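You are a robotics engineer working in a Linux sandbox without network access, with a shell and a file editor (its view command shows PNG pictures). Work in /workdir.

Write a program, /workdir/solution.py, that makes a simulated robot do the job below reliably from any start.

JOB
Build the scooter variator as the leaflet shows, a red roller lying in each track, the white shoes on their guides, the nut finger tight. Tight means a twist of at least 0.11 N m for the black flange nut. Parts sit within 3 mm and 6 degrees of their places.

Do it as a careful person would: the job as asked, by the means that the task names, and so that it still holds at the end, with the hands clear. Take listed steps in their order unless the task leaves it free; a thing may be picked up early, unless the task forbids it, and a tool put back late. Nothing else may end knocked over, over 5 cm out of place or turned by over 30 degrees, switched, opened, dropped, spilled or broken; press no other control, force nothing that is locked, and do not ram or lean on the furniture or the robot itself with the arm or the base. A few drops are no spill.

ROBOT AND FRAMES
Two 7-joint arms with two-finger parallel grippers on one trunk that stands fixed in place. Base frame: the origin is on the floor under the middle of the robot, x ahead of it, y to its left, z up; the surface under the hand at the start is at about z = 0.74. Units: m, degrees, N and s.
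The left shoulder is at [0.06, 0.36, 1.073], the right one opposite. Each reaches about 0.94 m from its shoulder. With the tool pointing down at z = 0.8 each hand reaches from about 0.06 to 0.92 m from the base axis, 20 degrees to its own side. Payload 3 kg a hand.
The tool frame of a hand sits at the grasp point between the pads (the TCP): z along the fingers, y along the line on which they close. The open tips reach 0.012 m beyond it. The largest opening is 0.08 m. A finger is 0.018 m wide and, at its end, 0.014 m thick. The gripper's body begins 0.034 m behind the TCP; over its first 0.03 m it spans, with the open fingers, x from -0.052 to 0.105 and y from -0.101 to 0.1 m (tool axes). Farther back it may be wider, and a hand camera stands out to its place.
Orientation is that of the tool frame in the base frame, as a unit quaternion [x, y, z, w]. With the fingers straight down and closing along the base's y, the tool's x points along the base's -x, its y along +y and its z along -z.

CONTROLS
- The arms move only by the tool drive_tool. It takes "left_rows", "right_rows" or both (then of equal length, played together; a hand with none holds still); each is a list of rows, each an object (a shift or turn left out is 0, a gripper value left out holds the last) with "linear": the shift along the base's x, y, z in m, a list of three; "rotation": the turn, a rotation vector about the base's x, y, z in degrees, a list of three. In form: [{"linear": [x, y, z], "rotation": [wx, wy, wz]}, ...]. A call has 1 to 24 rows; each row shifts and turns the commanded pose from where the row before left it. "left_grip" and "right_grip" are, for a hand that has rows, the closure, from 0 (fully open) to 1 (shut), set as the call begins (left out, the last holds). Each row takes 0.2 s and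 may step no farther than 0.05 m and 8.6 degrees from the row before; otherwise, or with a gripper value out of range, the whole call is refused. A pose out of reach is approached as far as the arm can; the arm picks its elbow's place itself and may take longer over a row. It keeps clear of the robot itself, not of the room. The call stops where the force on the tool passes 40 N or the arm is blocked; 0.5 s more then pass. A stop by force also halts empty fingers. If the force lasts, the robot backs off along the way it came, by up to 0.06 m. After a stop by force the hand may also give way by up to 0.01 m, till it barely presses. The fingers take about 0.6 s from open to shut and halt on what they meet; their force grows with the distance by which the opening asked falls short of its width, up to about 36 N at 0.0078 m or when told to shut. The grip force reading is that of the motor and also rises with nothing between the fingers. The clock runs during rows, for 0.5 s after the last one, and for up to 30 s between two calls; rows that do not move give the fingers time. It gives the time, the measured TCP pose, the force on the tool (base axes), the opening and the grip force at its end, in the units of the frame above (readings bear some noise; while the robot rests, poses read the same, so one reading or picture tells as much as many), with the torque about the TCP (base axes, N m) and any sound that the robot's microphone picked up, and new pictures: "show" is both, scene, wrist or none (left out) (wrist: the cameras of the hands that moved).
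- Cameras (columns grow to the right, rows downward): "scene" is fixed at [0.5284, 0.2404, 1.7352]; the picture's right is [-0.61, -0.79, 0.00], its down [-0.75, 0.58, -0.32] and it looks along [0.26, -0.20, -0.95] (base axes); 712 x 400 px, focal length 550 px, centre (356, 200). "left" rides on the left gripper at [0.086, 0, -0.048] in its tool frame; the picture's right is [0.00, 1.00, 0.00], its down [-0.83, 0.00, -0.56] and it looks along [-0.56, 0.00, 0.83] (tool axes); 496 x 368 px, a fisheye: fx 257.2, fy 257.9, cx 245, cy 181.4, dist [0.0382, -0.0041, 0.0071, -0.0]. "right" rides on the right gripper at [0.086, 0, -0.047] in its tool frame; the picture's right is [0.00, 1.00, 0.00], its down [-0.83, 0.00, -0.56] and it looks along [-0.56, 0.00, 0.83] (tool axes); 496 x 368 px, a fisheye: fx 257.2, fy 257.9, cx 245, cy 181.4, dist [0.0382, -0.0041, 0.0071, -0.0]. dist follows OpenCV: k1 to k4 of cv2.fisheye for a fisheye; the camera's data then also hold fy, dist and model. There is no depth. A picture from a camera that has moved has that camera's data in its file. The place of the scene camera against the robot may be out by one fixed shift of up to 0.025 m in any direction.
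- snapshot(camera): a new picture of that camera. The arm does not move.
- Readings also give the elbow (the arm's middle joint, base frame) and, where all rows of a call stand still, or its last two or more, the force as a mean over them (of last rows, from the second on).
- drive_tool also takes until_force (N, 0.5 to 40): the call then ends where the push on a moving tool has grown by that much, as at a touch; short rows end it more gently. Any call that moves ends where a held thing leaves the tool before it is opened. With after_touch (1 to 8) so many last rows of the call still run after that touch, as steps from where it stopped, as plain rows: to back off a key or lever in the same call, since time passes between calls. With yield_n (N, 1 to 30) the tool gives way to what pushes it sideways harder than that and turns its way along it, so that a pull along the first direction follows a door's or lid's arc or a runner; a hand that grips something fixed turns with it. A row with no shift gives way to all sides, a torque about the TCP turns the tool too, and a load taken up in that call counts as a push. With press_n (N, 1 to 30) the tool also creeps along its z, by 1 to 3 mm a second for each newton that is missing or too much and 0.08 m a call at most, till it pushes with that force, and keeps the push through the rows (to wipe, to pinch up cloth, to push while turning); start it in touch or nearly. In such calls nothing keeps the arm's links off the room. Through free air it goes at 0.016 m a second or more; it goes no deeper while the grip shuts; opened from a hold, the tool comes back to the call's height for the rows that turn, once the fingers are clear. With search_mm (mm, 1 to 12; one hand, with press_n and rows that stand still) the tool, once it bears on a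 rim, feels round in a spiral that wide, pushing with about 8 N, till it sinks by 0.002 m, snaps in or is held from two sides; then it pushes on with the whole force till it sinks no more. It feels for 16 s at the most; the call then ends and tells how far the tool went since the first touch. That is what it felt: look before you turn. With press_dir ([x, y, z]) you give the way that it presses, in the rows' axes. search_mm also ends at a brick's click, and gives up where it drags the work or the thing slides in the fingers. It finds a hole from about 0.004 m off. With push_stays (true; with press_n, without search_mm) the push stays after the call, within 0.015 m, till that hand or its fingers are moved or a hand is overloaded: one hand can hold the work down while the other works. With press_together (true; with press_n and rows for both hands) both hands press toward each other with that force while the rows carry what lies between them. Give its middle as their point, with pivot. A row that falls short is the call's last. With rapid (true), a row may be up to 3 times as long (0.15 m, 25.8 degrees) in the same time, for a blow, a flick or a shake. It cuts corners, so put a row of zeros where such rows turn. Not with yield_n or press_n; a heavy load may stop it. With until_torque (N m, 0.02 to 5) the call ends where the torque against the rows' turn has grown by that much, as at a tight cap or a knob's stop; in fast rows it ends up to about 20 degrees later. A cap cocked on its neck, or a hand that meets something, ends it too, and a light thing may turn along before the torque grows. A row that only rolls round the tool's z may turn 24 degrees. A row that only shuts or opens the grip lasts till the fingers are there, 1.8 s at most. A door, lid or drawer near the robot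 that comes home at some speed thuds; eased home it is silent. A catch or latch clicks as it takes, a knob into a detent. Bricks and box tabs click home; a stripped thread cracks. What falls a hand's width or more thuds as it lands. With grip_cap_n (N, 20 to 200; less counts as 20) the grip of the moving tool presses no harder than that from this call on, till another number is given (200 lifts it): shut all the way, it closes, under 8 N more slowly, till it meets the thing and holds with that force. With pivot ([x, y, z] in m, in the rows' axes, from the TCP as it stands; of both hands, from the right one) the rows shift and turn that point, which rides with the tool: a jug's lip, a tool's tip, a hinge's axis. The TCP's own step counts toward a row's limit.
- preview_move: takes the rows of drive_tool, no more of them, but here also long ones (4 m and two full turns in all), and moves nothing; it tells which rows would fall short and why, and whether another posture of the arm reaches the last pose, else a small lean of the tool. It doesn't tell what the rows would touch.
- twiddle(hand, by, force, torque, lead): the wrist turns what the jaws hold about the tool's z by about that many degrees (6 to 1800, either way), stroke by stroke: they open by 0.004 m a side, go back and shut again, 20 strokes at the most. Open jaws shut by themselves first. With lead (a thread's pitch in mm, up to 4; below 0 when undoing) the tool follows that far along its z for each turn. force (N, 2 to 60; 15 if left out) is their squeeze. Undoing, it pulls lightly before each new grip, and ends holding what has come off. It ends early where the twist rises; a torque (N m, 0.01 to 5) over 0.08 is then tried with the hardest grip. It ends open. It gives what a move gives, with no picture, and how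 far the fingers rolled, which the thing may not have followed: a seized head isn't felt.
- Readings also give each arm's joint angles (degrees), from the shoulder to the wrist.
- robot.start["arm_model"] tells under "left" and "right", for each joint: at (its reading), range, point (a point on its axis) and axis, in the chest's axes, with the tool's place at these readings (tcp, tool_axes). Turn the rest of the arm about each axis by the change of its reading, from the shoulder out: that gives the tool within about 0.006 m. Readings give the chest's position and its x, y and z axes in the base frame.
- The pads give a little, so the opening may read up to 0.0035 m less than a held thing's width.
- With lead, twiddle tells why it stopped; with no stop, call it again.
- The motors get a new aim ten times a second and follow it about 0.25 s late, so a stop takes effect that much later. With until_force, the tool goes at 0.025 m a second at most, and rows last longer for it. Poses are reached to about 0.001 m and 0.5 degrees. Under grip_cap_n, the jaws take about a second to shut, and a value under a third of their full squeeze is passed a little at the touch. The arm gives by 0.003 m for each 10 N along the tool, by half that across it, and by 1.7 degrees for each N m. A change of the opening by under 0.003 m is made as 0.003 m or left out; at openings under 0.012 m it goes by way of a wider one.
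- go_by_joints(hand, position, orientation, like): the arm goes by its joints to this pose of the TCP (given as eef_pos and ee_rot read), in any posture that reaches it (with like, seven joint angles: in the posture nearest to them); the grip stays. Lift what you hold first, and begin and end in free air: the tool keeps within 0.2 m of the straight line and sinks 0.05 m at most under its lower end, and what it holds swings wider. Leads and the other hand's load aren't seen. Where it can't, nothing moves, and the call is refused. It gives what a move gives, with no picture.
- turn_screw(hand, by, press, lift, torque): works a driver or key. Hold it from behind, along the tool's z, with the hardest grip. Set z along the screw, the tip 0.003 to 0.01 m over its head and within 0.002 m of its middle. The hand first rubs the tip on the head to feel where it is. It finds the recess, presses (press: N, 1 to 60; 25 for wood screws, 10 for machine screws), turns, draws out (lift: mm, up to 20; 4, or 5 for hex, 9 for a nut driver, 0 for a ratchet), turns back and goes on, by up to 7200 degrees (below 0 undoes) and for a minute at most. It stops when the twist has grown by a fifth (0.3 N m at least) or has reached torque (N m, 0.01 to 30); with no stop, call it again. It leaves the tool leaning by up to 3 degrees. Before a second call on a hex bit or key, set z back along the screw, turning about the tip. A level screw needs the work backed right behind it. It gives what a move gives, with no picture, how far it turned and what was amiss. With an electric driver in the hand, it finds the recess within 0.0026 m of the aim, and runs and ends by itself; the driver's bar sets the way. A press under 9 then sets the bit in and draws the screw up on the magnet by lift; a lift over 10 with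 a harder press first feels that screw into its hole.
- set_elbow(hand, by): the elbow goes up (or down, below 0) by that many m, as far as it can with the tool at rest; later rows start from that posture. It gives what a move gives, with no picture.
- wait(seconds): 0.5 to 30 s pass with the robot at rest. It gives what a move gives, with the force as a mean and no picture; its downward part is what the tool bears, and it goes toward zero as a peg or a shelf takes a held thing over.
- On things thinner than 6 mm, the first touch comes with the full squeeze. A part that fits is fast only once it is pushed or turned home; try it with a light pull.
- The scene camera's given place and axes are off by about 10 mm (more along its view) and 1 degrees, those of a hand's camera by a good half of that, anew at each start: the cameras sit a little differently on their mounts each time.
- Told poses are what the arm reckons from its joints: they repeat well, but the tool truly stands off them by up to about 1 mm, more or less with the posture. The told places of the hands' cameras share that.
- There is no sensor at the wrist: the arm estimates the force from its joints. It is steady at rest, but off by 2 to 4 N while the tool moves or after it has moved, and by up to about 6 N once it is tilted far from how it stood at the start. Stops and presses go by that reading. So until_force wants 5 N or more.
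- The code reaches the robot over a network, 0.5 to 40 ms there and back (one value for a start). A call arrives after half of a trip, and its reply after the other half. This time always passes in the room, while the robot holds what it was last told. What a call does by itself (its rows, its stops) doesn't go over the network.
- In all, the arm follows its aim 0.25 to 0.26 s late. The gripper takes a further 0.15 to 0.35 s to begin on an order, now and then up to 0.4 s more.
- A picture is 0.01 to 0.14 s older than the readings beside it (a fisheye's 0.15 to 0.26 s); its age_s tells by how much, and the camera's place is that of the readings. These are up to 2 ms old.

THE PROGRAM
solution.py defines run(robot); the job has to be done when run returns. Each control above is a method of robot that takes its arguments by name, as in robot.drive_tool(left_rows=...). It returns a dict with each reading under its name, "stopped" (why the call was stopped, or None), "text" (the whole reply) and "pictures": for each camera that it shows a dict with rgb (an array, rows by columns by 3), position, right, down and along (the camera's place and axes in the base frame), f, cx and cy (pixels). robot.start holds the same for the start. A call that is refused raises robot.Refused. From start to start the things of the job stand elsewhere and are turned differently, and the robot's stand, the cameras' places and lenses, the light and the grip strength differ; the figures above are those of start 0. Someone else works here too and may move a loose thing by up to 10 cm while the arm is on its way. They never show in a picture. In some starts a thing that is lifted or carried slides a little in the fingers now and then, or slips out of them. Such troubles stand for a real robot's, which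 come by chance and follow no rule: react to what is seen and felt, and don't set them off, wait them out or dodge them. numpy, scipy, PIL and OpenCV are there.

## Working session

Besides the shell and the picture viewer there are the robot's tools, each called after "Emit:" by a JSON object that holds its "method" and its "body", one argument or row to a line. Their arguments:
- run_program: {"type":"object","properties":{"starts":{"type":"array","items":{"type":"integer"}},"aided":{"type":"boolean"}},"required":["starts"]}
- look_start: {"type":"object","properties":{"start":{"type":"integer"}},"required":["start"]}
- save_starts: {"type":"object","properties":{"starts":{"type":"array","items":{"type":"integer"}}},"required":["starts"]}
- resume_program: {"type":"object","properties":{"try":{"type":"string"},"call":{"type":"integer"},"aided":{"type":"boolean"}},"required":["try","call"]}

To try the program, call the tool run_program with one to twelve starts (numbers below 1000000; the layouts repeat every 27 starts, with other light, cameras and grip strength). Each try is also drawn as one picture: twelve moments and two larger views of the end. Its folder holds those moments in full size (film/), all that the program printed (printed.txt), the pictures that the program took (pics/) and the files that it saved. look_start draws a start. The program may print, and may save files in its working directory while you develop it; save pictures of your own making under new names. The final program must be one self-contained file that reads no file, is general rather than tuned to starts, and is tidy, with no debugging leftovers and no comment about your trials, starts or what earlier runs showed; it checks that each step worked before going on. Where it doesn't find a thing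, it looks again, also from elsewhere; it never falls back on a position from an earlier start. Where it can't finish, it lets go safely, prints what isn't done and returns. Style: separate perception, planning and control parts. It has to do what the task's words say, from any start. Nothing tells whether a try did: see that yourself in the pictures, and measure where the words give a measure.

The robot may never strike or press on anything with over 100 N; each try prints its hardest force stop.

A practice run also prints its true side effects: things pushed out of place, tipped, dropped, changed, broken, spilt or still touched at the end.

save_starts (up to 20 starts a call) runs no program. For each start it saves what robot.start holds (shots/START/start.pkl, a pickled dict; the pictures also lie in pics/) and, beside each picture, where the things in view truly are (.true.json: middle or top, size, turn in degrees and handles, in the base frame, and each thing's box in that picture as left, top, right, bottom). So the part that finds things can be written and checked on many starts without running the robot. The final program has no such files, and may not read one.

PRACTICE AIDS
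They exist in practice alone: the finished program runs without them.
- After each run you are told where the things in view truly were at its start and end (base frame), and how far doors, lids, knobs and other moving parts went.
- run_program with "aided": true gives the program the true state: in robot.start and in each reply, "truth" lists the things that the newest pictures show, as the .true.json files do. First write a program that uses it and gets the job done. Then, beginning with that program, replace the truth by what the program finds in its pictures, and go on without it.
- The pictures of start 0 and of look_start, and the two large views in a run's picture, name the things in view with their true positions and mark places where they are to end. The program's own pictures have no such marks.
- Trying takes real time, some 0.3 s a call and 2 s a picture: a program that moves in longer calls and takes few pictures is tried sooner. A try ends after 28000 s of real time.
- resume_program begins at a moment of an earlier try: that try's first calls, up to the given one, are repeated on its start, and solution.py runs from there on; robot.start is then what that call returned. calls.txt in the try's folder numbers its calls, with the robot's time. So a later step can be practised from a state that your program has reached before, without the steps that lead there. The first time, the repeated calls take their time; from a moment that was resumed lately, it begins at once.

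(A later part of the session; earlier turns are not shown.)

```bash
cd /workdir; cat src/d_parts.py
```

```text
# ======================================================================================
# Perception: loose parts
# ======================================================================================

FAIR_MATCH, SEAT_MATCH, SURE_MATCH, CLEAR_MATCH, PLAIN_MATCH = 0.42, 0.5, 0.55, 0.62, 0.72
TINTS = ("none", "hand", "wood", "blue", "gold", "red", "grey")
LEANING = -1


def chroma(image):
    """Logarithms of red and of blue over green, which hardly change with the light."""
    logs = np.log(cv2.GaussianBlur(image, (0, 0), 0.8) + 8)
    return logs[..., [0, 2]] - logs[..., [1]]


def wood_chroma(shots, fixture):
    """The bench's colour as this camera shows it, taken from a ring round the fixture."""
    ring = apply(fixture, [radius * heading(yaw) for radius in (105, 115, 125) for yaw in range(0, 360, 4)])
    samples = []
    for shot in shots:
        columns, rows = np.rint(shot.pixels(ring[shot.sees(ring)])).astype(int).T
        samples.append(chroma(shot.image)[rows, columns])
    samples = np.vstack(samples)
    return np.median(samples[samples[:, 0] - samples[:, 1] > 0.25], 0)


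@functools.lru_cache(maxsize=4)
def tints(shot):
    """Masks of the colour classes in a shot."""
    red, blue = np.moveaxis(chroma(shot.image) - shot.wood, -1, 0)
    return {"red": red > 0.3, "gold": (red + 0.3 * blue < -0.08) & (blue < 0.03) | (blue < -0.22) & (red < 0.15),
            "grey": (blue > 0.16) & (red < 0.02) & (red > -0.5) & ~is_blue(shot.image),
            "wood": (np.abs(red + 0.3 * blue) < 0.06) & (np.abs(blue) < 0.15)}


def silhouette(shot, points, grow=0):
    """Mask of the convex outline of these points."""
    mask = np.zeros(shot.rgb.shape[:2], np.uint8)
    hull = cv2.convexHull(np.rint(np.clip(shot.pixels(points), -2000, 2000)).astype(np.int32))
    cv2.fillConvexPoly(mask, hull, 1)
    if grow:
        cv2.polylines(mask, [hull], True, 1, 2 * grow)
    return mask > 0


def solids(bodies):
    """(corner points, colour class) of all that makes up these posed shapes, lowest first."""
    found = [(apply(frame, points), tint) for shape, frame in bodies for points, tint in shape.solids]
    return sorted(found, key=lambda solid: (solid[1] == "hand", solid[0][:, 2].max()))


@functools.lru_cache(maxsize=4)
def foreseen(shot):
    """For each colour class, the mask of where known things show it."""
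    labels = np.zeros(shot.rgb.shape[:2], int)
    for points, tint in solids(shot.blockers):
        if shot.inside(shot.pixels(points), -40).any():
            labels[silhouette(shot, points, 2)] = TINTS.index(tint)
    return {tint: labels == k for k, tint in enumerate(TINTS)}


def opened(mask, width):
    """The mask without what is narrower than this."""
    return cv2.morphologyEx(mask.astype(np.uint8), cv2.MORPH_OPEN, np.ones((width, width))) > 0


def changes(shot, before, distance=160):
    """Mask of where a shot differs from an earlier one from about the same place, in more than its shading."""
    new, old = (np.log(cv2.GaussianBlur(picture.image, (0, 0), 0.8) + 15) for picture in (shot, before))
    rays = shot.rays(np.indices(new.shape[1::-1]).T)
    source = before.pixels(apply(shot.camera, distance * rays)).astype(np.float32)
    old = cv2.remap(old, source[..., 0], source[..., 1], cv2.INTER_LINEAR, borderMode=cv2.BORDER_REPLICATE)
    shading = cv2.medianBlur(np.clip(128 + 100 * (new - old).mean(-1), 0, 255).astype(np.uint8), 121)
    new -= (shading[..., None] - 128.0) / 100
    beyond = np.maximum(new - cv2.dilate(old, np.ones((3, 3))), cv2.erode(old, np.ones((3, 3))) - new).max(-1)
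    return opened(~opened(beyond <= 0.12, 5), 4)


def patches(mask):
    """(middle pixel, mask) of each patch in a mask, largest first."""
    count, labels, stats, centres = cv2.connectedComponentsWithStats(opened(mask, 2).astype(np.uint8))
    for label in sorted(range(1, count), key=lambda label: -stats[label, cv2.CC_STAT_AREA]):
        if stats[label, cv2.CC_STAT_AREA] >= 15:
            yield centres[label], labels == label


def triangulate(shots, pixel, mask, heights):
    """The point at a pixel of the first shot, at the height at which the second shows a patch of a mask there."""
    places = np.array([shots[0].on_plane(pixel, height * UP) for height in heights])
    misses = [np.linalg.norm(shots[1].pixels(places) - middle, axis=1) / patch.sum() ** 0.5
              for middle, patch in patches(mask)]
    return places[np.min(misses + [np.full(len(places), 1.0)], 0).argmin()]


class Part:
    """A part at rest: its pose, which of its kind's rests that is (or LEANING), and how well it was seen.
    A stray is one that has fallen on or against the fixture."""

    def __init__(self, kind, frame, rest=0, score=1.0, stray=False):
        self.kind, self.pose, self.rest, self.score, self.stray = kind, frame, rest, score, stray

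    @property
    def middle(self):
        return apply(self.pose, self.kind.middle)

    @property
    def points(self):
        return apply(self.pose, self.kind.shape.points)

    @property
    def anchor(self):
        """The point at which its colour shows. A standing sleeve mirrors the bench but for its top."""
        return self.middle + (21 * UP if self.kind is SLEEVE and self.rest == 0 else 0)


def showing(shot, part):
    """(rows, columns) of pixels in which a part would show, and what share of it that is."""
    rows, columns = np.nonzero(silhouette(shot, part.points))
    rows, columns = rows[::1 + len(rows) // 600], columns[::1 + len(rows) // 600]
    toward = (shot.camera[:3, 3] - part.middle) / np.linalg.norm(shot.camera[:3, 3] - part.middle)
    front = part.middle + 0.6 * np.max((part.points - part.middle) @ toward) * toward
    seen = shot.sees(shot.on_plane(np.c_[columns, rows], front, toward), part.kind.shape)
    return (rows[seen], columns[seen]), seen.sum() / max(len(seen), 40)


def colour_fits(shot, part):
    """Whether the picture has the part's colour where it would show."""
    masks, (pixels, share) = tints(shot), showing(shot, part)
    if share < 0.5:
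        return False
    around = masks["wood"] & ~silhouette(shot, part.points) & foreseen(shot)["none"]
    close = around & silhouette(shot, part.points, 12)
    if around.any():
        red, _, blue = (shot.image[pixels] / np.median(shot.image[close if close.sum() > 30 else around], 0)).T
        if part.kind is SHOE and np.percentile(blue, 90) < 1.7:
            return False
        if part.kind is NUT and np.any(np.percentile(red, (15, 85)) > (0.6, 1.15)):
            return False
    if part.kind is PLATE:
        return np.mean(~masks["wood"][pixels]) > 0.6 and np.mean(masks["gold"][pixels]) > 0.2
    return np.mean(masks[part.kind.tint][pixels]) > (0.08 if part.kind is SLEEVE else 0.3)


def stands_free(shot, part):
    """Whether bare wood shows round the part, so that it is no piece of something unknown and larger."""
    ring = silhouette(shot, part.points, 6) & ~silhouette(shot, part.points, 2) & foreseen(shot)["none"]
    return np.sum(tints(shot)["wood"] & ring) >= 0.55 * ring.sum() - 10


def agreement(shots, shape, frame, span=0):
    return np.mean([shot.match(shape, frame, span)[0] or 0.0 for shot in shots])


def best_match(shots, shape, frames, span=0):
    return max(frames, key=lambda frame: agreement(shots, shape, frame, span))


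def best_turn(shots, frame, yaws):
    """The plate's pose, turned by the one of these angles that suits its notches and its ramps best."""
    return max((frame @ pose(rotation=spin(yaw)) for yaw in yaws),
               key=lambda turned: agreement(shots, PLATE.shape, turned) + agreement(shots, RAMPS, turned) / 2)


def settle(shots, part):
    """The part refitted to the shots, as it lies: free to slide and turn on its level, or to lean."""
    shots, shape, frame = [shot.for_kind(part.kind) for shot in shots], part.kind.shape, part.pose
    if part.rest != LEANING:
        freedom = [4, 4, 0.2, FIXED, FIXED, 6 if part.kind.rests[part.rest][1] else FIXED]
    elif len(shots) == 1:
        freedom = [4, 4, 1, 6, 6, 6]
    else:
        freedom, ray = [4, 4, 4, 6, 6, 6], shots[-1].camera[:3, 3] - part.middle
        frame = best_match(shots[:1], shape, [shifted(frame, step * ray / ray[2]) for step in range(-14, 15, 2)], 1)
    for reaches in ((16, 12, 8), (6, 4)) if part.kind is PLATE and part.rest == LEANING else ():
        frame = refine(shots, shape, frame, pose(apply(frame, part.kind.middle)), freedom, reaches)
        frame = best_turn(shots, frame, range(0, 120, 2))
    frame = refine(shots, shape, frame, pose(apply(frame, part.kind.middle)), freedom)
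    return Part(part.kind, frame, part.rest, agreement(shots, shape, frame, int(len(shots) > 2)))


def attitudes(kind, rest):
    """Poses of a part that lies this way on a level through the origin, or leans with its middle there."""
    if rest == LEANING:
        angles, step, skip = (range(4, 75, 10), 15, 14) if kind is PLATE else ((12, 24, 38), 60, 2)
        leans = [pose(rotation=turn(angle * heading(yaw))) for angle in angles for yaw in range(0, 360, step)]
        level = [frame for k in range(len(kind.rests)) for frame in attitudes(kind, k)[::skip]]
        frames = [lean @ frame for frame in level for lean in leans]
        return [shifted(frame, -apply(frame, kind.middle)) for frame in frames]
    frame, symmetry = kind.rests[rest]
    return [pose(rotation=spin(yaw)) @ frame for yaw in np.arange(0, symmetry or 1, min(12, 200 / kind.radius))]


def readings(shots, pixel, kind, rest, level):
    """The parts of this kind, lying this way on a level, that would explain the last shot round a pixel."""
    shot, guesses = shots[-1], []
    for frame in attitudes(kind, rest):
        anchor = Part(kind, frame, rest).anchor
        guesses.append(shifted(frame, shot.on_plane(pixel, anchor + level * UP) - anchor))
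    span = int(shot.sharpness(guesses[0][:3, 3]) * (20 if kind is PLATE or kind is SLEEVE and rest else 11)) + 2
    frames = [frame for score, frame in scan(shot.for_kind(kind), kind.shape, guesses, span, kind.middle)
              if score > (0.1 if rest == LEANING else 0.25)]
    if len(shots) > 2:
        frames = sorted(frames[:40], key=lambda frame: -agreement(shots, kind.shape, frame, 4))
    for frame in frames[:8 if rest == LEANING else 3]:
        part = settle(shots, Part(kind, frame, rest))
        if part.score > FAIR_MATCH and colour_fits(shot, part):
            part.score -= 0.15 * (kind.tint == "grey" and not stands_free(shot, part))
            yield part


def in_hand(shot, kind, expected, lifted):
    """The pose of a held part in the tool frame, and how well it fits.

    One picture hardly tells depth. Before the part is lifted its height is known, which tells how far
    it sits toward the camera; afterwards, what changes is put down to sliding along the fingers."""
    shots = [shot.for_kind(kind)]
    axes, start = shot.hand @ pose((0, 0, 7)), shot.hand @ expected
    score = functools.partial(agreement, shots, kind.shape)
    fresh, steady = [0.8, 0.25, 0.1, 0.3, 0.5, 0.7], [0.15, 0.25, 0.15, 0.3, 0.3, 0.7]
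    sliding = [0.3, 0.25, 2, 0.4, 3, 0.7]

    def best_of(slides, freedom):
        tried = [axes @ pose((x, 0, z), turn((0, swivel, 0))) @ invert(axes) @ start for x, z, swivel in slides]
        fits = [refine(shots, kind.shape, frame, axes, freedom) for frame in sorted(tried, key=score)[-3:]]
        return max(fits, key=lambda frame: score(frame) - 0.01 * np.linalg.norm(frame[:3, 3] - start[:3, 3]))

    if not lifted:
        best = best_of(lattice(np.arange(-3, 3.1, 0.5), [0], [0]), fresh)
    else:
        best = refine(shots, kind.shape, start, axes, steady)
        if score(best) < PLAIN_MATCH:
            slid = best_of(lattice((-2, 0, 2), np.arange(-4, 10.1, 0.5), range(-24, 25, 4)), sliding)
            best = slid if score(slid) > score(best) + 0.1 else best
    if kind is PLATE:
        best = refine(shots, kind.shape, best_turn(shots, best, range(-15, 16)), axes, steady)
    return invert(shot.hand) @ best, score(best)


def on_shaft(shots, fixture):
    """The nut as far as it has come down the shaft. It takes a slanting shot to tell that."""
    tried = [fixture @ pose((0, 0, z), spin(yaw)) for z in np.arange(67, SHAFT_TOP + 2) for yaw in range(0, 60, 6)]
    frame = best_match(shots, NUT.shape, tried, 1)
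    frame = refine(shots, NUT.shape, frame, frame, [0.2, 0.2, 1.5, FIXED, FIXED, 5])
    return Part(NUT, frame, score=min(agreement([shot], NUT.shape, frame) for shot in shots))


def red_overlap(shot, part):
    """How well the red in a shot fills a roller's outline without spilling over it; None if it is hidden.
    It is marked down, since a roller that lies askew on its track fills a good part of the outline too."""
    pixels, share = showing(shot, part)
    red, outline = tints(shot)["red"], silhouette(shot, part.points, 3)
    spill = red & silhouette(shot, part.points, 9) & ~outline & ~foreseen(shot)["red"]
    return np.mean(red[pixels]) - 4 * spill.sum() / outline.sum() - 0.17 if share > 0.6 else None


def hub_is_filled(shot, sleeve):
    """Whether a shot from above shows the sleeve's bright top, where an empty hub has a dark gap."""
    def brightness(radius, z):
        ring = apply(sleeve.pose, [radius * heading(yaw) + z * UP for yaw in range(0, 360, 5)])
        columns, rows = np.rint(shot.pixels(ring)).astype(int).T
        return np.median(shot.image[rows, columns].mean(-1))

    return brightness(10, 20.6) > 0.7 * brightness(15, 12.1)


def on_seat(shots, kind, frame):
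    """The part that should be at this pose, or has stuck on its way there, refitted to the shots;
    the first is the steepest."""
    if kind is not ROLLER:
        frame = best_match(shots, kind.shape, [shifted(frame, rise * UP) for rise in range(-1, 13)])
    if kind is PLATE:
        frame = best_turn(shots, frame, range(-6, 7))
    axes, freedom = pose(apply(frame, kind.middle)), [0.6, 0.6, 0.6, 0.7, 0.7, 2]
    part = Part(kind, refine([shot.for_kind(kind) for shot in shots], kind.shape, frame, axes, freedom))
    scores = [red_overlap(shot, part) if kind is ROLLER else shot.match(kind.shape, part.pose)[0] for shot in shots]
    part.score = np.mean([score for score in scores if score is not None] or [0.0])
    part.score *= kind is not SLEEVE or hub_is_filled(shots[0], part)
    return part


def rack_under(shot, pixel, level):
    """The pose of the rack on which the roller at this pixel lies, or None."""
    spot = shot.on_plane(pixel, (level + RACK_TOP + 9) * UP) - (RACK_TOP + 9) * UP
    tried = [pose(spot + along * heading(yaw), spin(yaw)) for yaw in range(0, 180, 3) for along in range(-60, 61, 15)]
    fits = [refine([shot], RACK, frame, frame, [3, 3, FIXED, FIXED, FIXED, 2])
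            for _, frame in scan(shot, RACK, tried, int(11 * shot.sharpness(spot)), RACK_TOP * UP)[:4]]
    fits = [frame for frame in fits if agreement([shot], RACK, frame) > 0.3]
    return best_match([shot], RACK, fits) if fits else None


# ======================================================================================
# Perception: the bench
# ======================================================================================


class Bench:
    """What is known of the bench: the fixture, the racks, the bare wood, the loose parts and the filled
    seats. upset holds the kinds of which a part may have fallen or been knocked."""

    STEP, HALF, LEAN = 2.0, 540.0, 1.9

    def __init__(self, fixture, base):
        self.fixture, self.base, self.level = fixture, base, fixture[2, 3]
        self.shape = fixture_shape(bearing((invert(fixture) @ base)[:3, 0]))
        self.racks, self.parts, self.seated, self.upset = [], [], [], set()
        ticks = np.arange(-self.HALF, self.HALF + self.STEP, self.STEP)
        self.cells = fixture[:3, 3] + np.stack(np.meshgrid(ticks, ticks, [0], indexing="ij"), -1)[:, :, 0]
        self.seen, self.wood = np.zeros((2, len(ticks), len(ticks)), bool)

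    def cell(self, points):
        index = np.rint((np.asarray(points)[..., :2] - self.cells[0, 0, :2]) / self.STEP).astype(int)
        return tuple(np.moveaxis(np.clip(index, 0, len(self.cells) - 1), -1, 0))

    def distances(self, point):
        return np.hypot(self.cells[:, :1, 0] - point[0], self.cells[:1, :, 1] - point[1])

    def spread(self, values, by):
        """Per cell, the largest of the values within this distance."""
        size, form = 2 * round(by / self.STEP) + 1, cv2.MORPH_ELLIPSE if by < 16 else cv2.MORPH_RECT
        return cv2.dilate(values, cv2.getStructuringElement(form, (size, size)))

    def is_on_fixture(self, point, margin=0):
        return np.abs(apply(invert(self.base), point)[:2]).max() < BASE_HALF + margin

    def may_lie_there(self, part):
        """Whether a part is beside the fixture, or may have fallen onto its base."""
        on_base = part.middle[2] < self.level + BASE_TOP + 25 and gap(part.middle, self.fixture[:3, 3]) > 50
        return not self.is_on_fixture(part.middle) or on_base and part.kind in self.upset and part.score > SEAT_MATCH

    def hides(self, points, eye):
        """Which of these points the fixture hides from an eye."""
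        return self.shape.hides(apply(invert(self.fixture), points), apply(invert(self.fixture), eye))

    def of_kind(self, kind):
        return [part for part in self.parts if part.kind is kind]

    def loose_kinds(self, tint):
        """The kinds of this colour of which not all parts are seated."""
        seated = [seat.kind for seat in self.seated]
        return [kind for kind in KINDS if kind.tint == tint and seated.count(kind) < kind.count]

    def bodies(self):
        """(shape, pose) of all that stays in its place."""
        return ([(self.shape, self.fixture)] + [(RACK, frame) for frame in self.racks]
                + [(seat.kind.shape, self.fixture @ seat.pose) for seat in self.seated])

    def relief(self, bodies):
        """Per cell, the height of these posed shapes over the bench."""
        heights = np.zeros(self.wood.shape, np.float32)
        for points, _ in solids(bodies):
            corners = np.rint(16 * (points[:, 1::-1] - self.cells[0, 0, 1::-1]) / self.STEP).astype(np.int32)
            cv2.fillConvexPoly(heights, cv2.convexHull(corners), points[:, 2].max() - self.level, shift=4)
        return heights

    def top(self):
        """The cells of the bench top: those within the outline of all the wood seen."""
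        mask = np.zeros(self.wood.shape, np.uint8)
        if self.wood.any():
            cv2.fillConvexPoly(mask, cv2.convexHull(cv2.findNonZero(self.wood.astype(np.uint8))), 1)
        return mask > 0

    def inland(self, radius):
        """Per cell, how far it lies within the bare wood; a hole that a part of this radius explains counts as wood."""
        def distance_from(mask):
            return cv2.distanceTransform((~mask).astype(np.uint8), cv2.DIST_L2, 5) * self.STEP

        beyond = distance_from(self.wood | (self.relief(self.bodies()) > 0)) > radius + 16
        beyond[[0, -1]] = beyond[:, [0, -1]] = True
        return np.maximum(distance_from(beyond) - radius - 16, 0)

    def under(self, part):
        """The cells that a part hides, or may hide in a slanting view."""
        return self.top() & (self.distances(part.middle) < part.kind.radius + 20)

    def heights(self, without=None):
        """Per cell, the height over the bench of the known things, and that of the unknown ones.
        Whatever stands behind the bare wood is taken for a leaflet that leans back."""
        loose = [(part.kind.shape, part.pose) for part in self.parts if part is not without]
        known = self.relief(self.bodies() + loose)
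        explained = (self.spread(known, 20) > 0) | (without is not None and self.under(without))
        foreign = opened(self.seen & self.top() & ~self.wood & ~explained, 11)
        back = np.where(self.wood | (known > 0), self.cells[..., 0], -np.inf).max(0)
        back = np.where(back > self.fixture[0, 3] + BASE_HALF, back, np.inf)
        back = sliding_window_view(np.pad(back, 2, "edge"), 5).min(-1)
        behind = self.cells[..., 0] - back
        return known, np.where(behind > 0, 8 + self.LEAN * behind, 35.0 * foreign).astype(np.float32)

    def take(self, part):
        """Notes that a part has been lifted off."""
        self.parts.remove(part)
        self.wood |= self.under(part) & (self.cells[..., 0] < part.middle[0] + part.kind.radius)

    def add(self, part):
        """Notes a part, unless one that was seen better stands in its place."""
        rivals = [other for other in self.parts
                  if gap(other.middle, part.middle) < 0.6 * (other.kind.radius + part.kind.radius)]
        if all(part.score >= other.score for other in rivals):
            self.parts = [other for other in self.parts if other not in rivals] + [part]

    def supports(self, shot, pixel, height):
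        """The levels on which something can lie that shows at this pixel, at a height over its support."""
        relief = self.relief(self.bodies())
        return [self.level + top for top in (0, RACK_TOP, BASE_TOP, WALL_TOP, RIM_TOP, PLATE_TOP) if np.any(
            abs(relief[self.distances(shot.on_plane(pixel, (self.level + top + height) * UP)) < 8] - top) < 0.5)]

    def identify(self, shots, pixel, kinds, middles=()):
        """The part that best explains the last shot round a pixel, and agrees with the others; or None.
        Unless its kind has been upset, a part counts as tipped over only where that fits far better.
        For a stray, which may well lean, middles are the heights at which its middle is to be tried."""
        found, floor = [(FAIR_MATCH, None)], self.level + self.relief(self.bodies())

        def consider(kind, rest, doubt):
            height = Part(kind, attitudes(kind, max(rest, 0))[0], rest).anchor[2]
            levels = self.supports(shots[-1], pixel, height)
            for level in levels if rest != LEANING else middles or [level + min(height, 12) + 3 for level in levels]:
                found.extend((part.score - doubt + 0.02 * (level > self.level), part)
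                             for part in readings(shots, pixel, kind, rest, level)
                             if np.mean(part.points[:, 2] < floor[self.cell(part.points)] - 3) < 0.12)

        def best():
            return max(found, key=lambda item: item[0])

        for kind in kinds:
            consider(kind, 0, 0)
        for kind in kinds:
            for rest in range(1, len(kind.rests)) if best()[0] < PLAIN_MATCH or kind in self.upset else ():
                consider(kind, rest, 0.02 if kind in self.upset else 0.2)
        is_close = shots[-1].sharpness(shots[-1].on_plane(pixel, self.level * UP)) > 1
        for kind in kinds:
            if middles or best()[0] < CLEAR_MATCH and kind in self.upset and is_close:
                consider(kind, LEANING, 0.06 if middles else 0.12)
        return best()[1]

    def find_racks(self, shot):
        for pixel, _ in patches(tints(shot)["red"]):
            place = shot.on_plane(pixel, (self.level + RACK_TOP + 9) * UP)
            cell = self.cell(place)
            if shot.sharpness(place) > 0.6 and self.inland(20)[cell] > 10 and not self.relief(self.bodies())[cell]:
                self.racks += [frame for frame in [rack_under(shot, pixel, self.level)] if frame is not None]

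    def map_wood(self, shot):
        pixels = shot.pixels(self.cells)
        rays = self.cells - shot.camera[:3, 3]
        fresh = shot.inside(pixels, 3) & (-rays[..., 2] > 0.4 * np.linalg.norm(rays, axis=-1))
        columns, rows = np.rint(pixels[fresh]).astype(int).T
        bare, free = np.zeros_like(fresh), foreseen(shot)["none"] | foreseen(shot)["wood"]
        bare[fresh] = (tints(shot)["wood"] & free)[rows, columns]
        fresh[fresh] = free[rows, columns]
        count, labels, stats, _ = cv2.connectedComponentsWithStats(opened(bare, 6).astype(np.uint8))
        self.wood |= (labels > 0) & (stats[labels, cv2.CC_STAT_AREA] > (90 / self.STEP) ** 2)
        self.seen |= fresh

    def observe(self, shot):
        """Takes in a shot: maps the wood, forgets the parts that are gone and looks for new ones."""
        self.map_wood(shot)
        hidden = foreseen(shot)["hand"].copy()
        for part in sorted(self.parts, key=lambda part: np.linalg.norm(part.middle - shot.camera[:3, 3])):
            outline = silhouette(shot, part.points)
            in_view = showing(shot, part)[1] > 0.9 and (outline & hidden).sum() < 0.1 * outline.sum()
            if in_view and shot.sharpness(part.middle) > 0.6 and not (part.stray or colour_fits(shot, part)):
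                self.parts.remove(part)
            elif part.score > CLEAR_MATCH:
                hidden |= silhouette(shot, part.points, 3)
        for tint in ("gold", "red", "grey"):
            kinds, left = self.loose_kinds(tint), tints(shot)[tint] & (foreseen(shot)["none"] | foreseen(shot)["wood"])
            if self.upset.intersection(kinds):
                left |= opened(tints(shot)[tint] & (left | foreseen(shot)["blue"]), 6)
            hidden |= self._search(shot, left & ~hidden, kinds)

    def compare(self, shots, earlier, kind):
        """Notes the strays of this kind that have come since the earlier shots.
        The first shot is from above, the second from the side."""
        self.parts = [part for part in self.parts if not part.stray]
        known = self.parts + [Part(kind, self.fixture @ seat.pose) for seat in self.seated if seat.kind is kind]
        shots, masks = [shot.among(self.bodies()) for shot in shots], []
        for shot, before in zip(shots, earlier):
            explained = [foreseen(shot)["hand"], foreseen(shot)["none"] & tints(shot)["wood"]]
            explained += [silhouette(shot, part.points, 3) for part in known]
            suspect = changes(shot, before) if kind.tint == "grey" else tints(shot)[kind.tint]
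            masks.append(suspect & ~np.any(explained, 0))
        for pixel, patch in patches(masks[0]):
            place = triangulate(shots, pixel, masks[1], self.level + np.arange(4, 100))
            area = patch.sum() / shots[0].sharpness(place) ** 2
            if self.is_on_fixture(place, kind.radius) and area > 0.3 * kind.radius ** 2:
                masked = [shot.within(mask) for shot, mask in zip(shots, masks)]
                part = self.identify(masked[::-1], pixel, [kind], [place[2] - 4, place[2] + 4])
                if part is not None:
                    part.stray = True
                    self.add(part)

    def _search(self, shot, left, kinds):
        """Notes the parts that the patches of a mask belong to; returns the mask of these parts."""
        taken, inland = np.zeros_like(left), self.inland(max([kind.radius for kind in kinds] + [0]))
        for pixel, patch in patches(left):
            place = shot.on_plane(pixel, (self.level + 10) * UP)
            area = np.sum(patch & ~taken) / shot.sharpness(place) ** 2
            likely = [kind for kind in kinds if 0.3 < area / kind.radius ** 2 < 10]
            if not likely or shot.sharpness(place) < 0.6 or inland[self.cell(place)] == 0:
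                continue
            part = self.identify([shot], pixel, likely)
            if part and inland[self.cell(part.middle)] > 5 and self.may_lie_there(part):
                self.add(part)
                taken |= silhouette(shot, part.points, 3)
                if np.sum(patch & taken) >= 15:
                    taken |= self._search(shot, patch & ~taken, kinds)
        return taken
```

```bash
cd /workdir; cat src/e_plan.py
```

```text
# ======================================================================================
# Planning: reach, clearance, grasps and ways
# ======================================================================================

DOWN = np.diag([-1.0, 1.0, -1.0])
NEVER, UNSURE = np.inf, 60.0
LEAST_TILT, MOST_TILT, CAMERA_SLANT = -34, 52, 34


def tool(position, yaw, tilt=0, toward=0):
    """A tool pose: fingers down, turned by yaw, then tilted so that they point toward a heading."""
    return pose(position, turn(-tilt * heading(toward + 90)) @ spin(yaw) @ DOWN)


def backed(frame, distance):
    """The tool pose drawn back along its fingers."""
    return frame @ pose((0, 0, -distance))


def lowest_tip(frame):
    return frame[..., 2, 3] + FINGER_TIP * frame[..., 2, 2] - 9 * abs(frame[..., 2, 0])


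def body_points():
    """Points on the palm, the box behind it, the camera on its mast and the wrist's housing."""
    across, narrow = np.linspace(-105, 105, 17), (-20, -7, 7, 20)
    palm = [lattice(xs, across, [z]) for xs, z in (((-23, -8, 8, 23), -34), ((-30, 30), -60), ((-34, 34), -95))]
    box = [lattice((-52, -40), narrow, [-44]), lattice([-54], narrow, (-65, -88))]
    mast = [lattice([x], narrow, [z]) for x, z in ((45, -76), (60, -68), (76, -57), (86, -52), (95, -47), (106, -62))]
    housing = [62 * heading(yaw) + z * UP for yaw in range(0, 360, 30) for z in (-108, -160)]
    return np.vstack(palm + box + mast + housing)


BODY = body_points()


@functools.lru_cache(maxsize=None)
def hand_points(opening):
    """Points all over the side of the hand that can meet something, in the tool frame."""
    sections = (9, 0, 14.5, FINGER_TIP), (9, 0, 14.5, -4), (10, 14, 24, -6), (12, 24, 31, -16)
    return np.vstack([BODY] + [lattice(np.linspace(-x, x, 5), side * (opening / 2 + np.linspace(inner, outer, 4)), [z])
                               for (x, inner, outer, z), side in itertools.product(sections, (-1, 1))])


SWEPT = np.vstack([BODY] + [hand_points(opening)[len(BODY):] for opening in (0, 27, 54, 80)])


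class Reach:
    """What one arm can reach, and the way its tool takes between two poses. Takes stacks of poses too."""

    UPPER_ARM, FOREARM, KINK, WRIST, OFFSET = 326.6, 392.8, 12.1, 207.0, 88.0
    EASY, LIMIT = 696.0, 711.0

    def __init__(self, side, chest):
        self.side = side
        sign = 1 if side == "left" else -1
        self.shoulder = chest + (60, 360 * sign, 0)
        self.mid_roll = -45 * sign

    def wrist(self, frame):
        axis = frame[..., :3, 2]
        back = frame[..., :3, 3] - self.WRIST * axis
        inward = np.cross(axis, np.cross(self.shoulder - back, axis))
        return back + self.OFFSET * inward / np.linalg.norm(inward, axis=-1, keepdims=True)

    def stretch(self, frame):
        return np.linalg.norm(self.wrist(frame) - self.shoulder, axis=-1)

    def backbend(self, frame):
        """How far the hand is bent up against the forearm, with the elbow up."""
        out, stretch = self.wrist(frame) - self.shoulder, self.stretch(frame)
        level = np.linalg.norm(out[..., :2], axis=-1)
        corner = (stretch ** 2 + self.FOREARM ** 2 - self.UPPER_ARM ** 2) / (2 * stretch * self.FOREARM)
        droop = np.arccos(np.clip(corner, -1, 1)) + np.radians(self.KINK) - np.arctan2(out[..., 2], level)
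        ahead = (frame[..., :2, 2] * out[..., :2]).sum(-1) / level
        return np.degrees(np.arcsin(np.clip(ahead * np.sin(droop) + frame[..., 2, 2] * np.cos(droop), -1, 1)))

    def roll(self, frame):
        """The tool's yaw, lean aside, from the middle of the wrist's range."""
        x, z = frame[..., :3, 0], frame[..., :3, 2]
        level = x[..., :2] + x[..., 2:] * z[..., :2] / (1.001 - z[..., 2:])
        return wrap(bearing(-level) - bearing(frame[..., :3, 3] - self.shoulder) - self.mid_roll)

    def yaw(self, frame):
        """The tool's yaw as the wrist would wind to it."""
        return bearing(frame[..., :3, 3] - self.shoulder) + self.mid_roll + self.roll(frame)

    def cost(self, frame):
        stretch, roll = self.stretch(frame), abs(self.roll(frame))
        cost = (np.maximum(0, stretch - self.EASY) / 6) ** 2 + (np.maximum(0, roll - 130) / 20) ** 2
        return np.where((stretch > self.LIMIT) | (roll > 154) | (self.backbend(frame) > 22), NEVER, cost)

    def way(self, start, end, stride=35, swing=8):
        """Poses from start (left out) to end, a row apart."""
        lean, last_lean = (turn_vector(turn_onto(-UP, frame[:3, 2])) for frame in (start, end))
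        yaw, shift = self.yaw(start), end[:3, 3] - start[:3, 3]
        tip, wind = last_lean - lean, self.yaw(end) - yaw
        count = int(max(np.linalg.norm(shift) / stride, (abs(wind) + np.linalg.norm(tip)) / swing)) + 1
        return [pose(start[:3, 3] + shift * t, turn(lean + tip * t) @ spin(yaw + wind * t) @ DOWN)
                for t in np.arange(1, count) / count] + [end]


class Room:
    """The free space over the bench, leaving out the part that is being handled.
    The hand is to stay CLEARANCE over things, and may come closer by give at a cost."""

    CLEARANCE = 1.5

    def __init__(self, bench, without=None, give=0):
        self.bench, self.give = bench, give
        known, unknown = bench.heights(without)
        self.maps = bench.level + np.array([np.maximum(bench.spread(known, a), bench.spread(unknown, b))
                                            for a, b in ((0, 0), (7, 0), (7, 8), (14, 8))])
        self.tight, self.wide = self.maps[0], bench.spread(self.maps[0], 48)

    def headroom(self, frame, points, loose=False, allowance=0):
        """The least height of the hand's points over what lies under them, or near them if loose, with an
        allowance over the bare bench. The points on the hand's body are far apart, and each stands for a patch."""
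        layer, points = (points[:, 2] < -30) + 2 * loose, apply(frame, points)
        under = self.maps[(layer, *self.bench.cell(points))]
        return np.min(points[..., 2] - under + allowance * (under < self.bench.level + 1), -1)

    def crowding(self, frames, points):
        lack = np.maximum(0, self.CLEARANCE - self.headroom(frames, points))
        return np.where(lack > self.give, NEVER, 5 * lack)

    def cost(self, reach, frames, points, so_far=0.0):
        """The cost so far plus that of each tool pose in a stack, for reach and clearance."""
        wrist = reach.wrist(frames)
        costs = np.where(wrist[:, 2] - 65 > self.wide[self.bench.cell(wrist)], so_far + reach.cost(frames), NEVER)
        left = costs < NEVER
        costs[left] += self.crowding(frames[left], points)
        left = costs < NEVER
        costs[left] += 0.2 * np.clip(6 - self.headroom(frames[left], points, True), 0, 10)
        return costs

    def entry_cost(self, reach, frames, opening, so_far=0.0):
        """The same for open fingers that come up to each pose along their length, and shut there."""
        costs = self.cost(reach, frames, hand_points(opening))
        left = costs < NEVER
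        costs[left] += self.crowding(frames[left], hand_points(max(0, opening - 13)))
        for back in (12, 24, 60, 105):
            left = costs < NEVER
            costs[left] = np.maximum(costs[left], self.cost(reach, backed(frames[left], back), hand_points(opening)))
        return so_far + costs

    @staticmethod
    def eased(way, levels, plateau):
        """A stack of poses raised or lowered to these levels, with ramps between them."""
        levels[[0, -1]] = np.maximum(levels[[0, -1]], way[[0, -1], 2, 3])
        apart = np.abs(np.subtract.outer(np.arange(len(way)), np.arange(len(way))))
        return shifted(way, np.outer((levels - 16 * np.maximum(apart - plateau, 0)).max(1) - way[:, 2, 3], UP))

    def route(self, reach, start, end):
        """Poses for an empty hand to pass from start to end, clear of everything however far it is open."""
        way = np.array([start] + reach.way(start, end, 12, 5))
        levels = np.maximum(way[:, 2, 3] + 14 - self.headroom(way, SWEPT, True), min(start[2, 3], end[2, 3]))
        way = self.eased(way, levels, 3)
        return [*way[:-1:3], way[-1], end]

    def carriage(self, reach, start, end, points, load):
        """The same with a load in hand. Of the ways tried it is the one on which a fall would do least harm:
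        low, over bare wood with no edge to send it rolling, and away from the bench's front and back."""
        found, uneven = [], (self.maps[2] > self.bench.level + 1) | ~self.bench.top()
        detours = [shifted(start, 55 * heading(yaw)) for yaw in range(0, 360, 30)]
        for via, share in itertools.product([start] + detours, (0.5, 1)):
            stops = start, via, pose(via[:3, 3] + share * (end[:3, 3] - via[:3, 3]), end[:3, :3]), end
            way = np.array([start] + [frame for a, b in zip(stops, stops[1:]) if not np.allclose(a, b)
                                      for frame in reach.way(a, b, 16, 7)])
            way = self.eased(way, way[:, 2, 3] + 12 - self.headroom(way, np.vstack([points, load]), True, 7), 1)
            passing = apply(way, load)
            harm = (passing[..., 2].min(1) - self.bench.level + 30 * uneven[self.bench.cell(passing)].any(1)
                    + abs(way[:, 0, 3] - self.bench.fixture[0, 3]) / 4)
            found.append((np.sum(5 + harm + np.minimum(20 * reach.cost(way), 2000)), way))
        return [*min(found, key=lambda item: item[0])[1], end]


class Grasp:
    """A way to hold a part: the fingers close along a direction, on either side of a point.

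    tips is the height of the finger tips over that point, offset the distance by which the point
    sits toward the camera, and tilt the turn that lifts the camera. cant lifts one finger and skew
    turns both about the vertical; the part gives way to these two as the fingers shut."""

    def __init__(self, part, closing, width, point, tips, tilt=0, offset=0, cant=0, skew=0):
        self.kind, self.part_pose, self.width = part.kind, part.pose, width
        self.tilt, self.offset, self.cant, self.skew = tilt, offset, cant, skew
        self.opening = width + 12 + round(abs(skew) / 4 + max(0, abs(cant) - 12) / 4)
        self.awkwardness = abs(tilt) / 12 + abs(cant) / 4 + abs(skew) / 6 + 15 * abs(closing[2]) + max(0, tips) / 2
        across = np.cross(UP, closing) / np.hypot(*closing[:2])
        square = pose(rotation=np.c_[across, closing, np.cross(across, closing)] @ turn((0, tilt, 0)))
        square[:3, 3] = point - apply(square, (offset, 0, 5))
        square[2, 3] += point[2] + tips - lowest_tip(square)
        self.held = invert(square) @ part.pose
        self.pose = pose(point, spin(skew) @ turn(cant * across)) @ pose(-point) @ square

    def is_sound(self):
        """Whether both pads reach well onto the part's sides, with nothing wider between the fingers."""
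        x, y, z = apply(self.held, self.kind.shape.points).T
        y -= (y.min() + y.max()) / 2
        if np.any((abs(x) < 9) & (z < FINGER_TIP) & (abs(y) > self.width / 2 + 1)):
            return False
        points = apply(invert(self.pose) @ self.part_pose, self.kind.shape.points)
        rims = [points[abs(y - side * self.width / 2) < 1] for side in (-1, 1)]
        sides = [np.linspace(rim, rim.mean(0), 5) for rim in rims]
        return all(np.minimum(9 - abs(side[..., 0]), FINGER_TIP - side[..., 2]).max() > 3 for side in sides)

    def aim_at(self, part):
        """Follows the part to where it has been found to lie."""
        off = invert(part.pose) @ self.part_pose
        part_pose = part.pose @ self.kind.equal(bearing(off[:3, 0]), off[2, 2] < 0)
        self.pose, self.part_pose = part_pose @ invert(self.part_pose) @ self.pose, part_pose


def fitting_grasps(part):
    """The ways to hold a part, lying the usual way, that leave its lower portion free to go in."""
    directions, width, _ = part.kind.pinches[0]
    tips = {SLEEVE: 9, ROLLER: -2.5, PLATE: 2.5, SHOE: 0.5, NUT: -2}[part.kind]
    if part.kind is ROLLER:
        styles = [(0, offset, cant) for offset in (-4.5, 4.5) for cant in (0, 3, -3, 6, -6, 9, -9)]
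    else:
        styles = [(tilt,) for tilt in ((0,) if part.kind is NUT else (0, 6, -6, 12, -12, 18, -18))]
    return [Grasp(part, part.pose[:3, :3] @ direction, width, part.middle, tips, *style)
            for direction in directions for style in styles]


def moving_grasps(part, styles):
    """The ways to hold a part, however it lies, in these styles: (depth, tilt, offset, cant, skew).
    The finger tips go down by depth from its middle. Round sides need no skew."""
    if part.kind is PLATE and part.rest == LEANING:
        found = fitting_grasps(Part(PLATE, np.eye(4)))
        for grasp in found:
            grasp.aim_at(part)
        return found
    found, heights = [], part.points[:, 2]
    for directions, width, height in part.kind.pinches:
        point = apply(part.pose, height * UP)
        closings = np.array(directions) @ part.pose[:3, :3].T
        suited = [style for style in styles if directions is not RADIAL or style[4] == 0]
        for closing, (depth, tilt, offset, cant, skew) in itertools.product(closings, suited):
            slope = 90 - angle_between(closing, UP)
            lean = abs(slope - cant)
            tips = max(-depth, heights.min() + 2.8 + (width / 2 + 21) * np.sin(np.radians(lean)) - point[2])
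            if lean < 33 and abs(cant) < abs(slope) + 13 and point[2] + tips < heights.max() - 4:
                found.append(Grasp(part, closing, width, point, tips, tilt, offset, cant, skew))
    return [grasp for grasp in found if grasp.is_sound()]


CARRYING = list(itertools.product([7], (0, 10, -10, 20, -20, 28, 36, 44), [0], [0], (0, 10, -10, 20, -20)))
CRAMPED = list(itertools.product((7, 3, 1, -1, -4), (0, 16, -16, 32, -32), (0, 6, -6), (0, 12, -12, 26, -26, 40, -40),
                                 (0, 16, -16)))
TURNING = [(7, MOST_TILT, offset, 0, 0) for offset in (0, 4, 8)]


def releases(kind, held):
    """(cost, rest, tool pose) for each way to let go of a held part so that it comes to lie at the origin.
    Where there is no sure way, it is the least unsure one."""
    ways = []
    for rest, (frame, _) in enumerate(kind.rests):
        up, back = frame[2, :3], -held[2, :3]
        like = held @ kind.equal(bearing(back) - bearing(up), up[2] * back[2] < -1e-3)
        up = like[:3, :3] @ up
        tilt = np.clip(bearing((-up[2], up[0])), LEAST_TILT, MOST_TILT)
        cant = np.clip(np.degrees(up[1]), -4, 4)
        hand_up = turn((0, -tilt, 0)) @ turn((cant, 0, 0)) @ -UP
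        lean = angle_between(up, hand_up)
        hand = pose(rotation=frame[:3, :3] @ like[:3, :3].T @ turn_onto(hand_up, up))
        hand[:3, 3] = apply(frame, kind.middle) - apply(hand @ like, kind.middle)
        hand[2, 3] -= apply(hand @ like, kind.shape.points)[:, 2].min()
        drop = max(0, 2 - apply(hand, hand_points(30))[:, 2].min())
        sure = lean < (kind.basin if rest == 0 else min(kind.basin, 12)) and drop < kind.basin / 3
< truncated lines 273-280 >
    the lowest level to which the finger tips may go. The part is lowered toward the height depth,
    and is in if it comes within slack of that. equals are the turns of the part, in its own frame,
    that leave it just as well seated."""

    TRACK_FINGERS = 23.0

    def __init__(self, kind, yaw=0):
        self.kind, self.yaw = kind, yaw
        position, rotation, self.narrows, self.floor, self.depth, self.slack = {
            SLEEVE: ((0, 0, 33), (0, 0, 0), (SHAFT_TOP - 12,), 47.0, -2.5, 6.0),
            ROLLER: ((26.0, 0, 38.0), (90, 0, 0), (20.0,), 46.3, 0.0, 1.3),
            PLATE: ((0, 0, 54), (0, 0, 0), (SHAFT_TOP - 54, GUIDE_TOP - 55), 0.0, -2.5, 5.5),
            SHOE: ((40.1, 0, 50.3), (0, 0, 0), (GUIDE_TOP - 50.3,), 0.0, -3.5, 6.0),
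            NUT: ((0, 0, 68.3), (0, 0, 0), (SHAFT_TOP - 68.3,), 0.0, 6.7, 4.5)}[kind]
        self.pose = pose(rotation=spin(yaw)) @ pose(position, turn(rotation))
        self.entry = self.narrows[0]
        self.equals = np.array([kind.equal(angle, flipped) for flipped in (False, True)[:1 + (kind is ROLLER)]
                                for angle in range(0, 360, kind.period or (3 if kind is ROLLER else 15))])

    def twist(self, frame):
        """How far a part at this pose is turned against the guides."""
        return wrap(bearing(frame[:3, 0]) - self.yaw, self.kind.period) if self.kind in (PLATE, SHOE) else 0

    def holds(self, frame):
        """Whether a part at this pose sits right."""
        off = invert(self.pose) @ frame
        return (np.linalg.norm(apply(off, self.kind.middle) - self.kind.middle) < 2.5
                and angle_between(off[:3, 2], UP) < 5 and abs(self.twist(frame)) < 5.9)

    def tool_pose(self, fixture, equal, held, height=0):
        """The tool pose that holds the part at a height over the seat, as far as the fingers may go down.
        Over a track, the fingers keep between the shaft and the guides."""
        frame = pose(height * UP) @ self.pose @ equal @ invert(held)
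        frame[..., 2, 3] += np.maximum(0, self.floor - lowest_tip(frame))
        if self.kind is ROLLER:
            radius = (frame[..., :3, 3] + 9 * frame[..., :3, 2]) @ heading(self.yaw)
            frame = shifted(frame, np.multiply.outer(self.TRACK_FINGERS - radius, heading(self.yaw)))
        return fixture @ frame

    def cost(self, fixture, frames, held):
        """How ill each tool pose in a stack suits this seat."""
        local = invert(fixture @ pose(rotation=spin(self.yaw))) @ frames
        tilt, inward = np.degrees(np.arccos(np.clip(-local[:, 2, 2], -1, 1))), local[:, 0, 0] < 0
        if self.kind is ROLLER:
            radius = (local @ held)[:, 0, 3]
            return np.where((tilt < 10) & (radius > 25.7) & (radius < 33), tilt / 5 + 0.5 * inward, NEVER)
        if self.kind is SHOE:
            return 3.0 * inward
        askew = (tilt > 2) | (np.hypot(local[:, 0, 3], local[:, 1, 3]) > 2)
        return np.where(askew & (self.kind is NUT), NEVER, 0.5 * (1 + frames[:, 0, 0]))


Fit = collections.namedtuple("Fit", "reach part grasp")
Ferry = collections.namedtuple("Ferry", "reach part grasp release landed")
Push = collections.namedtuple("Push", "reach part start end")


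def pushers(part, yaw, bottom):
    """A stack of tool poses with the shut fingers just behind a part and over a level, to push it toward a heading."""
    leans = [(0, 0)] + list(itertools.product((15, 30, 45, 55), range(0, 360, 30)))
    frames = np.array([tool((0, 0, 0), yaw + quarter, *lean) for quarter in range(0, 360, 90) for lean in leans])
    frames[:, :3, 3] = part.middle - apply(frames, [(0, 0, FINGER_TIP - 4)])[:, 0]
    fingers, top = hand_points(0)[len(BODY):], part.points[:, 2].max()
    frames[:, 2, 3] += bottom + 2.5 - apply(frames, fingers)[..., 2].min(1)
    frames = frames[apply(frames, BODY)[..., 2].min(1) > top + 5]
    fingers = apply(frames, fingers)
    front = np.where(fingers[..., 2] < top + 2, fingers @ heading(yaw), -np.inf).max(1)
    return shifted(frames, np.outer((part.points @ heading(yaw)).min() - 5 - front, heading(yaw)))


class Planner:
    """Chooses viewpoints, grasps, and places to set a part down within the fitting hand's reach.
    letdowns holds the part's place and the tool pose for each try that has come to nothing."""

    def __init__(self, bench, fitter, helper):
        self.bench, self.fitter, self.helper = bench, fitter, helper
        self.letdowns = []

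    def tries(self, part):
        return sum(gap(place, part.middle) < 15 for place, _ in self.letdowns)

    def is_hopeful(self, part):
        """Whether a part is worth another try. A stray is in the way, and worth more of them."""
        return self.tries(part) < (9 if part.stray else 3)

    def doubts(self, frames):
        """The cost of each tool pose in a stack for being like one that came to nothing."""
        offs = [invert(frame) @ frames for _, frame in self.letdowns]
        return sum(6 * (np.linalg.norm(off[:, :3, 3], axis=1) < 12) * (np.trace(off, axis1=1, axis2=2) > 3.9)
                   for off in offs)

    def viewpoint(self, reach, here, mount, target, distance, slant=0, taken=()):
        """(cost, tool pose) from which the camera looks down on a target at about this slant,
        and from another side than in the shots already taken."""
        yaws, extras = np.array(list(itertools.product(range(0, 360, 20), (-12, 0, 12, 24)))).T
        frames = np.array([pose(rotation=spin(yaw) @ DOWN @ turn((0, CAMERA_SLANT - slant - extra, 0)))
                           for yaw, extra in zip(yaws, extras)])
        frames[:, :3, 3] = target - apply(frames @ mount, [(0, 0, distance)])[:, 0]
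        frames[:, 2, 3] += np.maximum(0, 16 - Room(self.bench).headroom(frames, SWEPT, True))
        costs = (reach.cost(frames) + abs(extras) / 8 + abs(reach.yaw(frames) - reach.yaw(here)) / 200
                 + np.linalg.norm(frames[:, :3, 3] - here[:3, 3], axis=1) / 400)
        if gap(target, self.bench.fixture[:3, 3]) > 50:
            around = target + lattice((-8, 8), (-8, 8), [0])
            costs += [30 * self.bench.hides(around, eye).mean() for eye in (frames @ mount)[:, :3, 3]]
        for shot in taken:
            costs += 20 * np.maximum(0, (frames @ mount)[:, :3, 2] @ shot.camera[:3, 2] - 0.55)
        return costs.min(), frames[costs.argmin()]

    def picks(self, reach, room, grasps):
        """(cost, grasp) for those of the grasps that this arm can make, best first."""
        found = []
        for opening in {grasp.opening for grasp in grasps}:
            alike = [grasp for grasp in grasps if grasp.opening == opening]
            frames = np.array([grasp.pose for grasp in alike])
            costs = room.entry_cost(reach, frames, opening, self.doubts(frames))
            found += [(cost + grasp.awkwardness, grasp) for cost, grasp in zip(costs, alike) if cost < NEVER]
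        return sorted(found, key=lambda item: item[0])

    def seating(self, room, seat, held):
        """(cost, equal): the best of the seat's equal turns for a part held this way."""
        frames = seat.tool_pose(self.bench.fixture, seat.equals, held)
        costs = room.cost(self.fitter, frames, BODY, seat.cost(self.bench.fixture, frames, held))
        return costs.min(), seat.equals[costs.argmin()]

    def fitting(self, part, seat):
        """(cost, grasp) with which the fitting hand can take the part straight to its seat."""
        room, best = Room(self.bench, part), (NEVER, None)
        for cost, grasp in self.picks(self.fitter, room, fitting_grasps(part) if part.rest == 0 else []):
            if cost < best[0]:
                cost += self.seating(room, seat, grasp.held)[0]
            if cost < best[0]:
                best = cost, grasp
        return best

    def margins(self, room, part):
        """Per cell, how much bare wood would be left round a part that lay there."""
        bare = (self.bench.wood | self.bench.under(part)) & (room.tight < self.bench.level + 1)
        return cv2.distanceTransform(bare.astype(np.uint8), cv2.DIST_L2, 5) * self.bench.STEP - part.kind.radius

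    def spots(self, room, part):
        """A stack of poses on free places within the fitting hand's reach, and their costs."""
        bench, margin = self.bench, self.margins(room, part)
        found = [(gap(place, part.middle) / 80 + max(0, 45 - free) / 20, pose(place, spin(yaw)))
                 for place, free in zip(bench.cells[::8, ::8].reshape(-1, 3), margin[::8, ::8].ravel())
                 if free > 14 and self.fitter.stretch(tool(place + 15 * UP, 0)) < Reach.EASY
                 for yaw in range(0, 360, 30)]
        return np.reshape([spot for _, spot in found], (-1, 4, 4)), np.array([cost for cost, _ in found])

    def prospects(self, room, seat, rest, spots):
        """For each spot, the cost of the next step with a part that lies there this way:
        fitting it, or else turning it over."""
        kind = seat.kind
        part = Part(kind, kind.rests[rest][0], rest)
        if rest == 0:
            steps = [(grasp.awkwardness + self.seating(room, seat, grasp.held)[0], self.fitter, grasp)
                     for grasp in fitting_grasps(part)]
        else:
            steps = [(grasp.awkwardness + cost, reach, grasp) for grasp in moving_grasps(part, TURNING)
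                     for cost, after, _ in releases(kind, grasp.held)
                     if cost < UNSURE and kind.quarter_turns(after) < kind.quarter_turns(rest)
                     for reach in (self.fitter, self.helper)]
        costs = [room.entry_cost(reach, spots @ grasp.pose, grasp.opening + 4, cost)
                 for cost, reach, grasp in sorted(steps, key=lambda step: round(step[0], 2))[:10]]
        return np.min(costs + [np.full(len(spots), NEVER)], 0)

    def landing(self, room, part, seat, holds):
        """The ferry by the best of these holds (cost, reach, grasp, held): the tool pose at which
        to let go, and how the part will then lie; or None."""
        kind, best, prospects = part.kind, (NEVER, None), {}
        spots, spot_costs = self.spots(room, part)
        ways = [(cost + extra + 20 * kind.quarter_turns(rest), reach, grasp, held, rest, frame)
                for cost, reach, grasp, held in holds for extra, rest, frame in releases(kind, held)]
        for cost, reach, grasp, held, rest, frame in sorted(ways, key=lambda way: way[0]):
            if cost + 1.5 > best[0] or len(spots) == 0:
                break
            if rest not in prospects:
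                prospects[rest] = spot_costs + self.prospects(room, seat, rest, spots)
            frames = spots @ frame
            costs = cost + prospects[rest] + abs(reach.yaw(frames) - reach.yaw(part.pose @ invert(held))) / 120
            costs = room.cost(reach, frames, hand_points(grasp.opening), np.where(costs < best[0], costs, NEVER))
            if costs.min() < best[0]:
                k = costs.argmin()
                best = costs[k], Ferry(reach, part, grasp, frames[k], Part(kind, spots[k] @ kind.rests[rest][0], rest))
        return best[1]

    def ferrying(self, part, seat, styles, give=0):
        """The ferry for a part that can't be fitted as it lies, or None."""
        room, grasps, holds = Room(self.bench, part, give), moving_grasps(part, styles), {}
        for reach in (self.helper, self.fitter):
            for cost, grasp in self.picks(reach, room, grasps):
                outcomes = releases(part.kind, grasp.held) if grasp.tilt == MOST_TILT else []
                style = (reach.side, grasp.tilt, grasp.offset, grasp.width, *(rest for _, rest, _ in outcomes))
                holds.setdefault(style, (cost, reach, grasp, grasp.held))
        return self.landing(Room(self.bench, part), part, seat, holds.values())

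    def pushing(self, part):
        """The push that slides a hemmed-in part farthest into the open, by another way than before; or None.
        For one that is lodged in the pulley, a short nudge is better than none."""
        bench, room, bottom = self.bench, Room(self.bench, part), part.points[:, 2].min()
        margin, best = self.margins(room, part), (NEVER, None)
        is_lodged = bottom > bench.level + BASE_TOP + 3
        bottom = max(bottom, is_lodged * (bench.level + RIM_TOP))
        if part.points[:, 2].max() < bottom + 4:
            return None
        tried = [bearing(place - frame[:3, 3]) for place, frame in self.letdowns if gap(place, part.middle) < 15]

        def plight(place):
            away = min(np.linalg.norm(place - reach.shoulder) for reach in (self.fitter, self.helper))
            return max(0, 35 - margin[bench.cell(place)]) / 4 + max(0, away - 850) / 6

        for yaw, length in itertools.product(range(0, 360, 15), (8, 25, 50, 80)):
            shift = length * heading(yaw)
            gain = plight(part.middle) - plight(part.middle + shift) - length / 40
            cost = sum(max(0, 120 - abs(wrap(yaw - before))) / 5 for before in tried) - gain
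            passing = part.points + np.linspace(shift / 4, shift, 8)[:, None]
            is_free = np.mean(room.tight[bench.cell(passing)] > bottom + 3) < 0.01
            helps = (is_free or length < 10) if is_lodged else (is_free and gain > 1)
            if cost > best[0] or not helps:
                continue
            starts = pushers(part, yaw, bottom)
            for reach in (self.helper, self.fitter):
                costs = room.entry_cost(reach, starts, 0, cost + 3 * (1 + starts[:, 2, 2]))
                for share in (0.25, 0.5, 0.75, 1):
                    passed = shifted(starts, share * (length + 5) * heading(yaw))
                    costs[room.cost(reach, passed, hand_points(0), costs) == NEVER] = NEVER
                if costs.min() < best[0]:
                    start = starts[costs.argmin()]
                    best = costs.min(), Push(reach, part, start, shifted(start, (length + 5) * heading(yaw)))
        return best[1]

    def next_move(self, parts, seat):
        """The move for the part that is best taken next, or None."""
        def rank(option):
            cost, _, part = option
            in_the_way = gap(part.middle, self.bench.fixture[:3, 3]) < 60
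            return not in_the_way, self.tries(part), part.score < SURE_MATCH, cost, part.rest != 0, -part.score

        for _, grasp, part in sorted([(*self.fitting(part, seat), part) for part in parts], key=rank):
            move = (self.tries(part) % 3 == 2 and self.pushing(part) or grasp and Fit(self.fitter, part, grasp)
                    or self.ferrying(part, seat, CARRYING + (TURNING if part.rest != 0 else []))
                    or self.ferrying(part, seat, CRAMPED, 3) or self.pushing(part))
            if move:
                return move
        return None

    def turning(self, part):
        """The upright grasp on a part on the shaft that leaves the wrist most room to turn it."""
        return min(fitting_grasps(part), key=lambda grasp: (abs(grasp.tilt), abs(self.fitter.roll(grasp.pose) - 30)))
```

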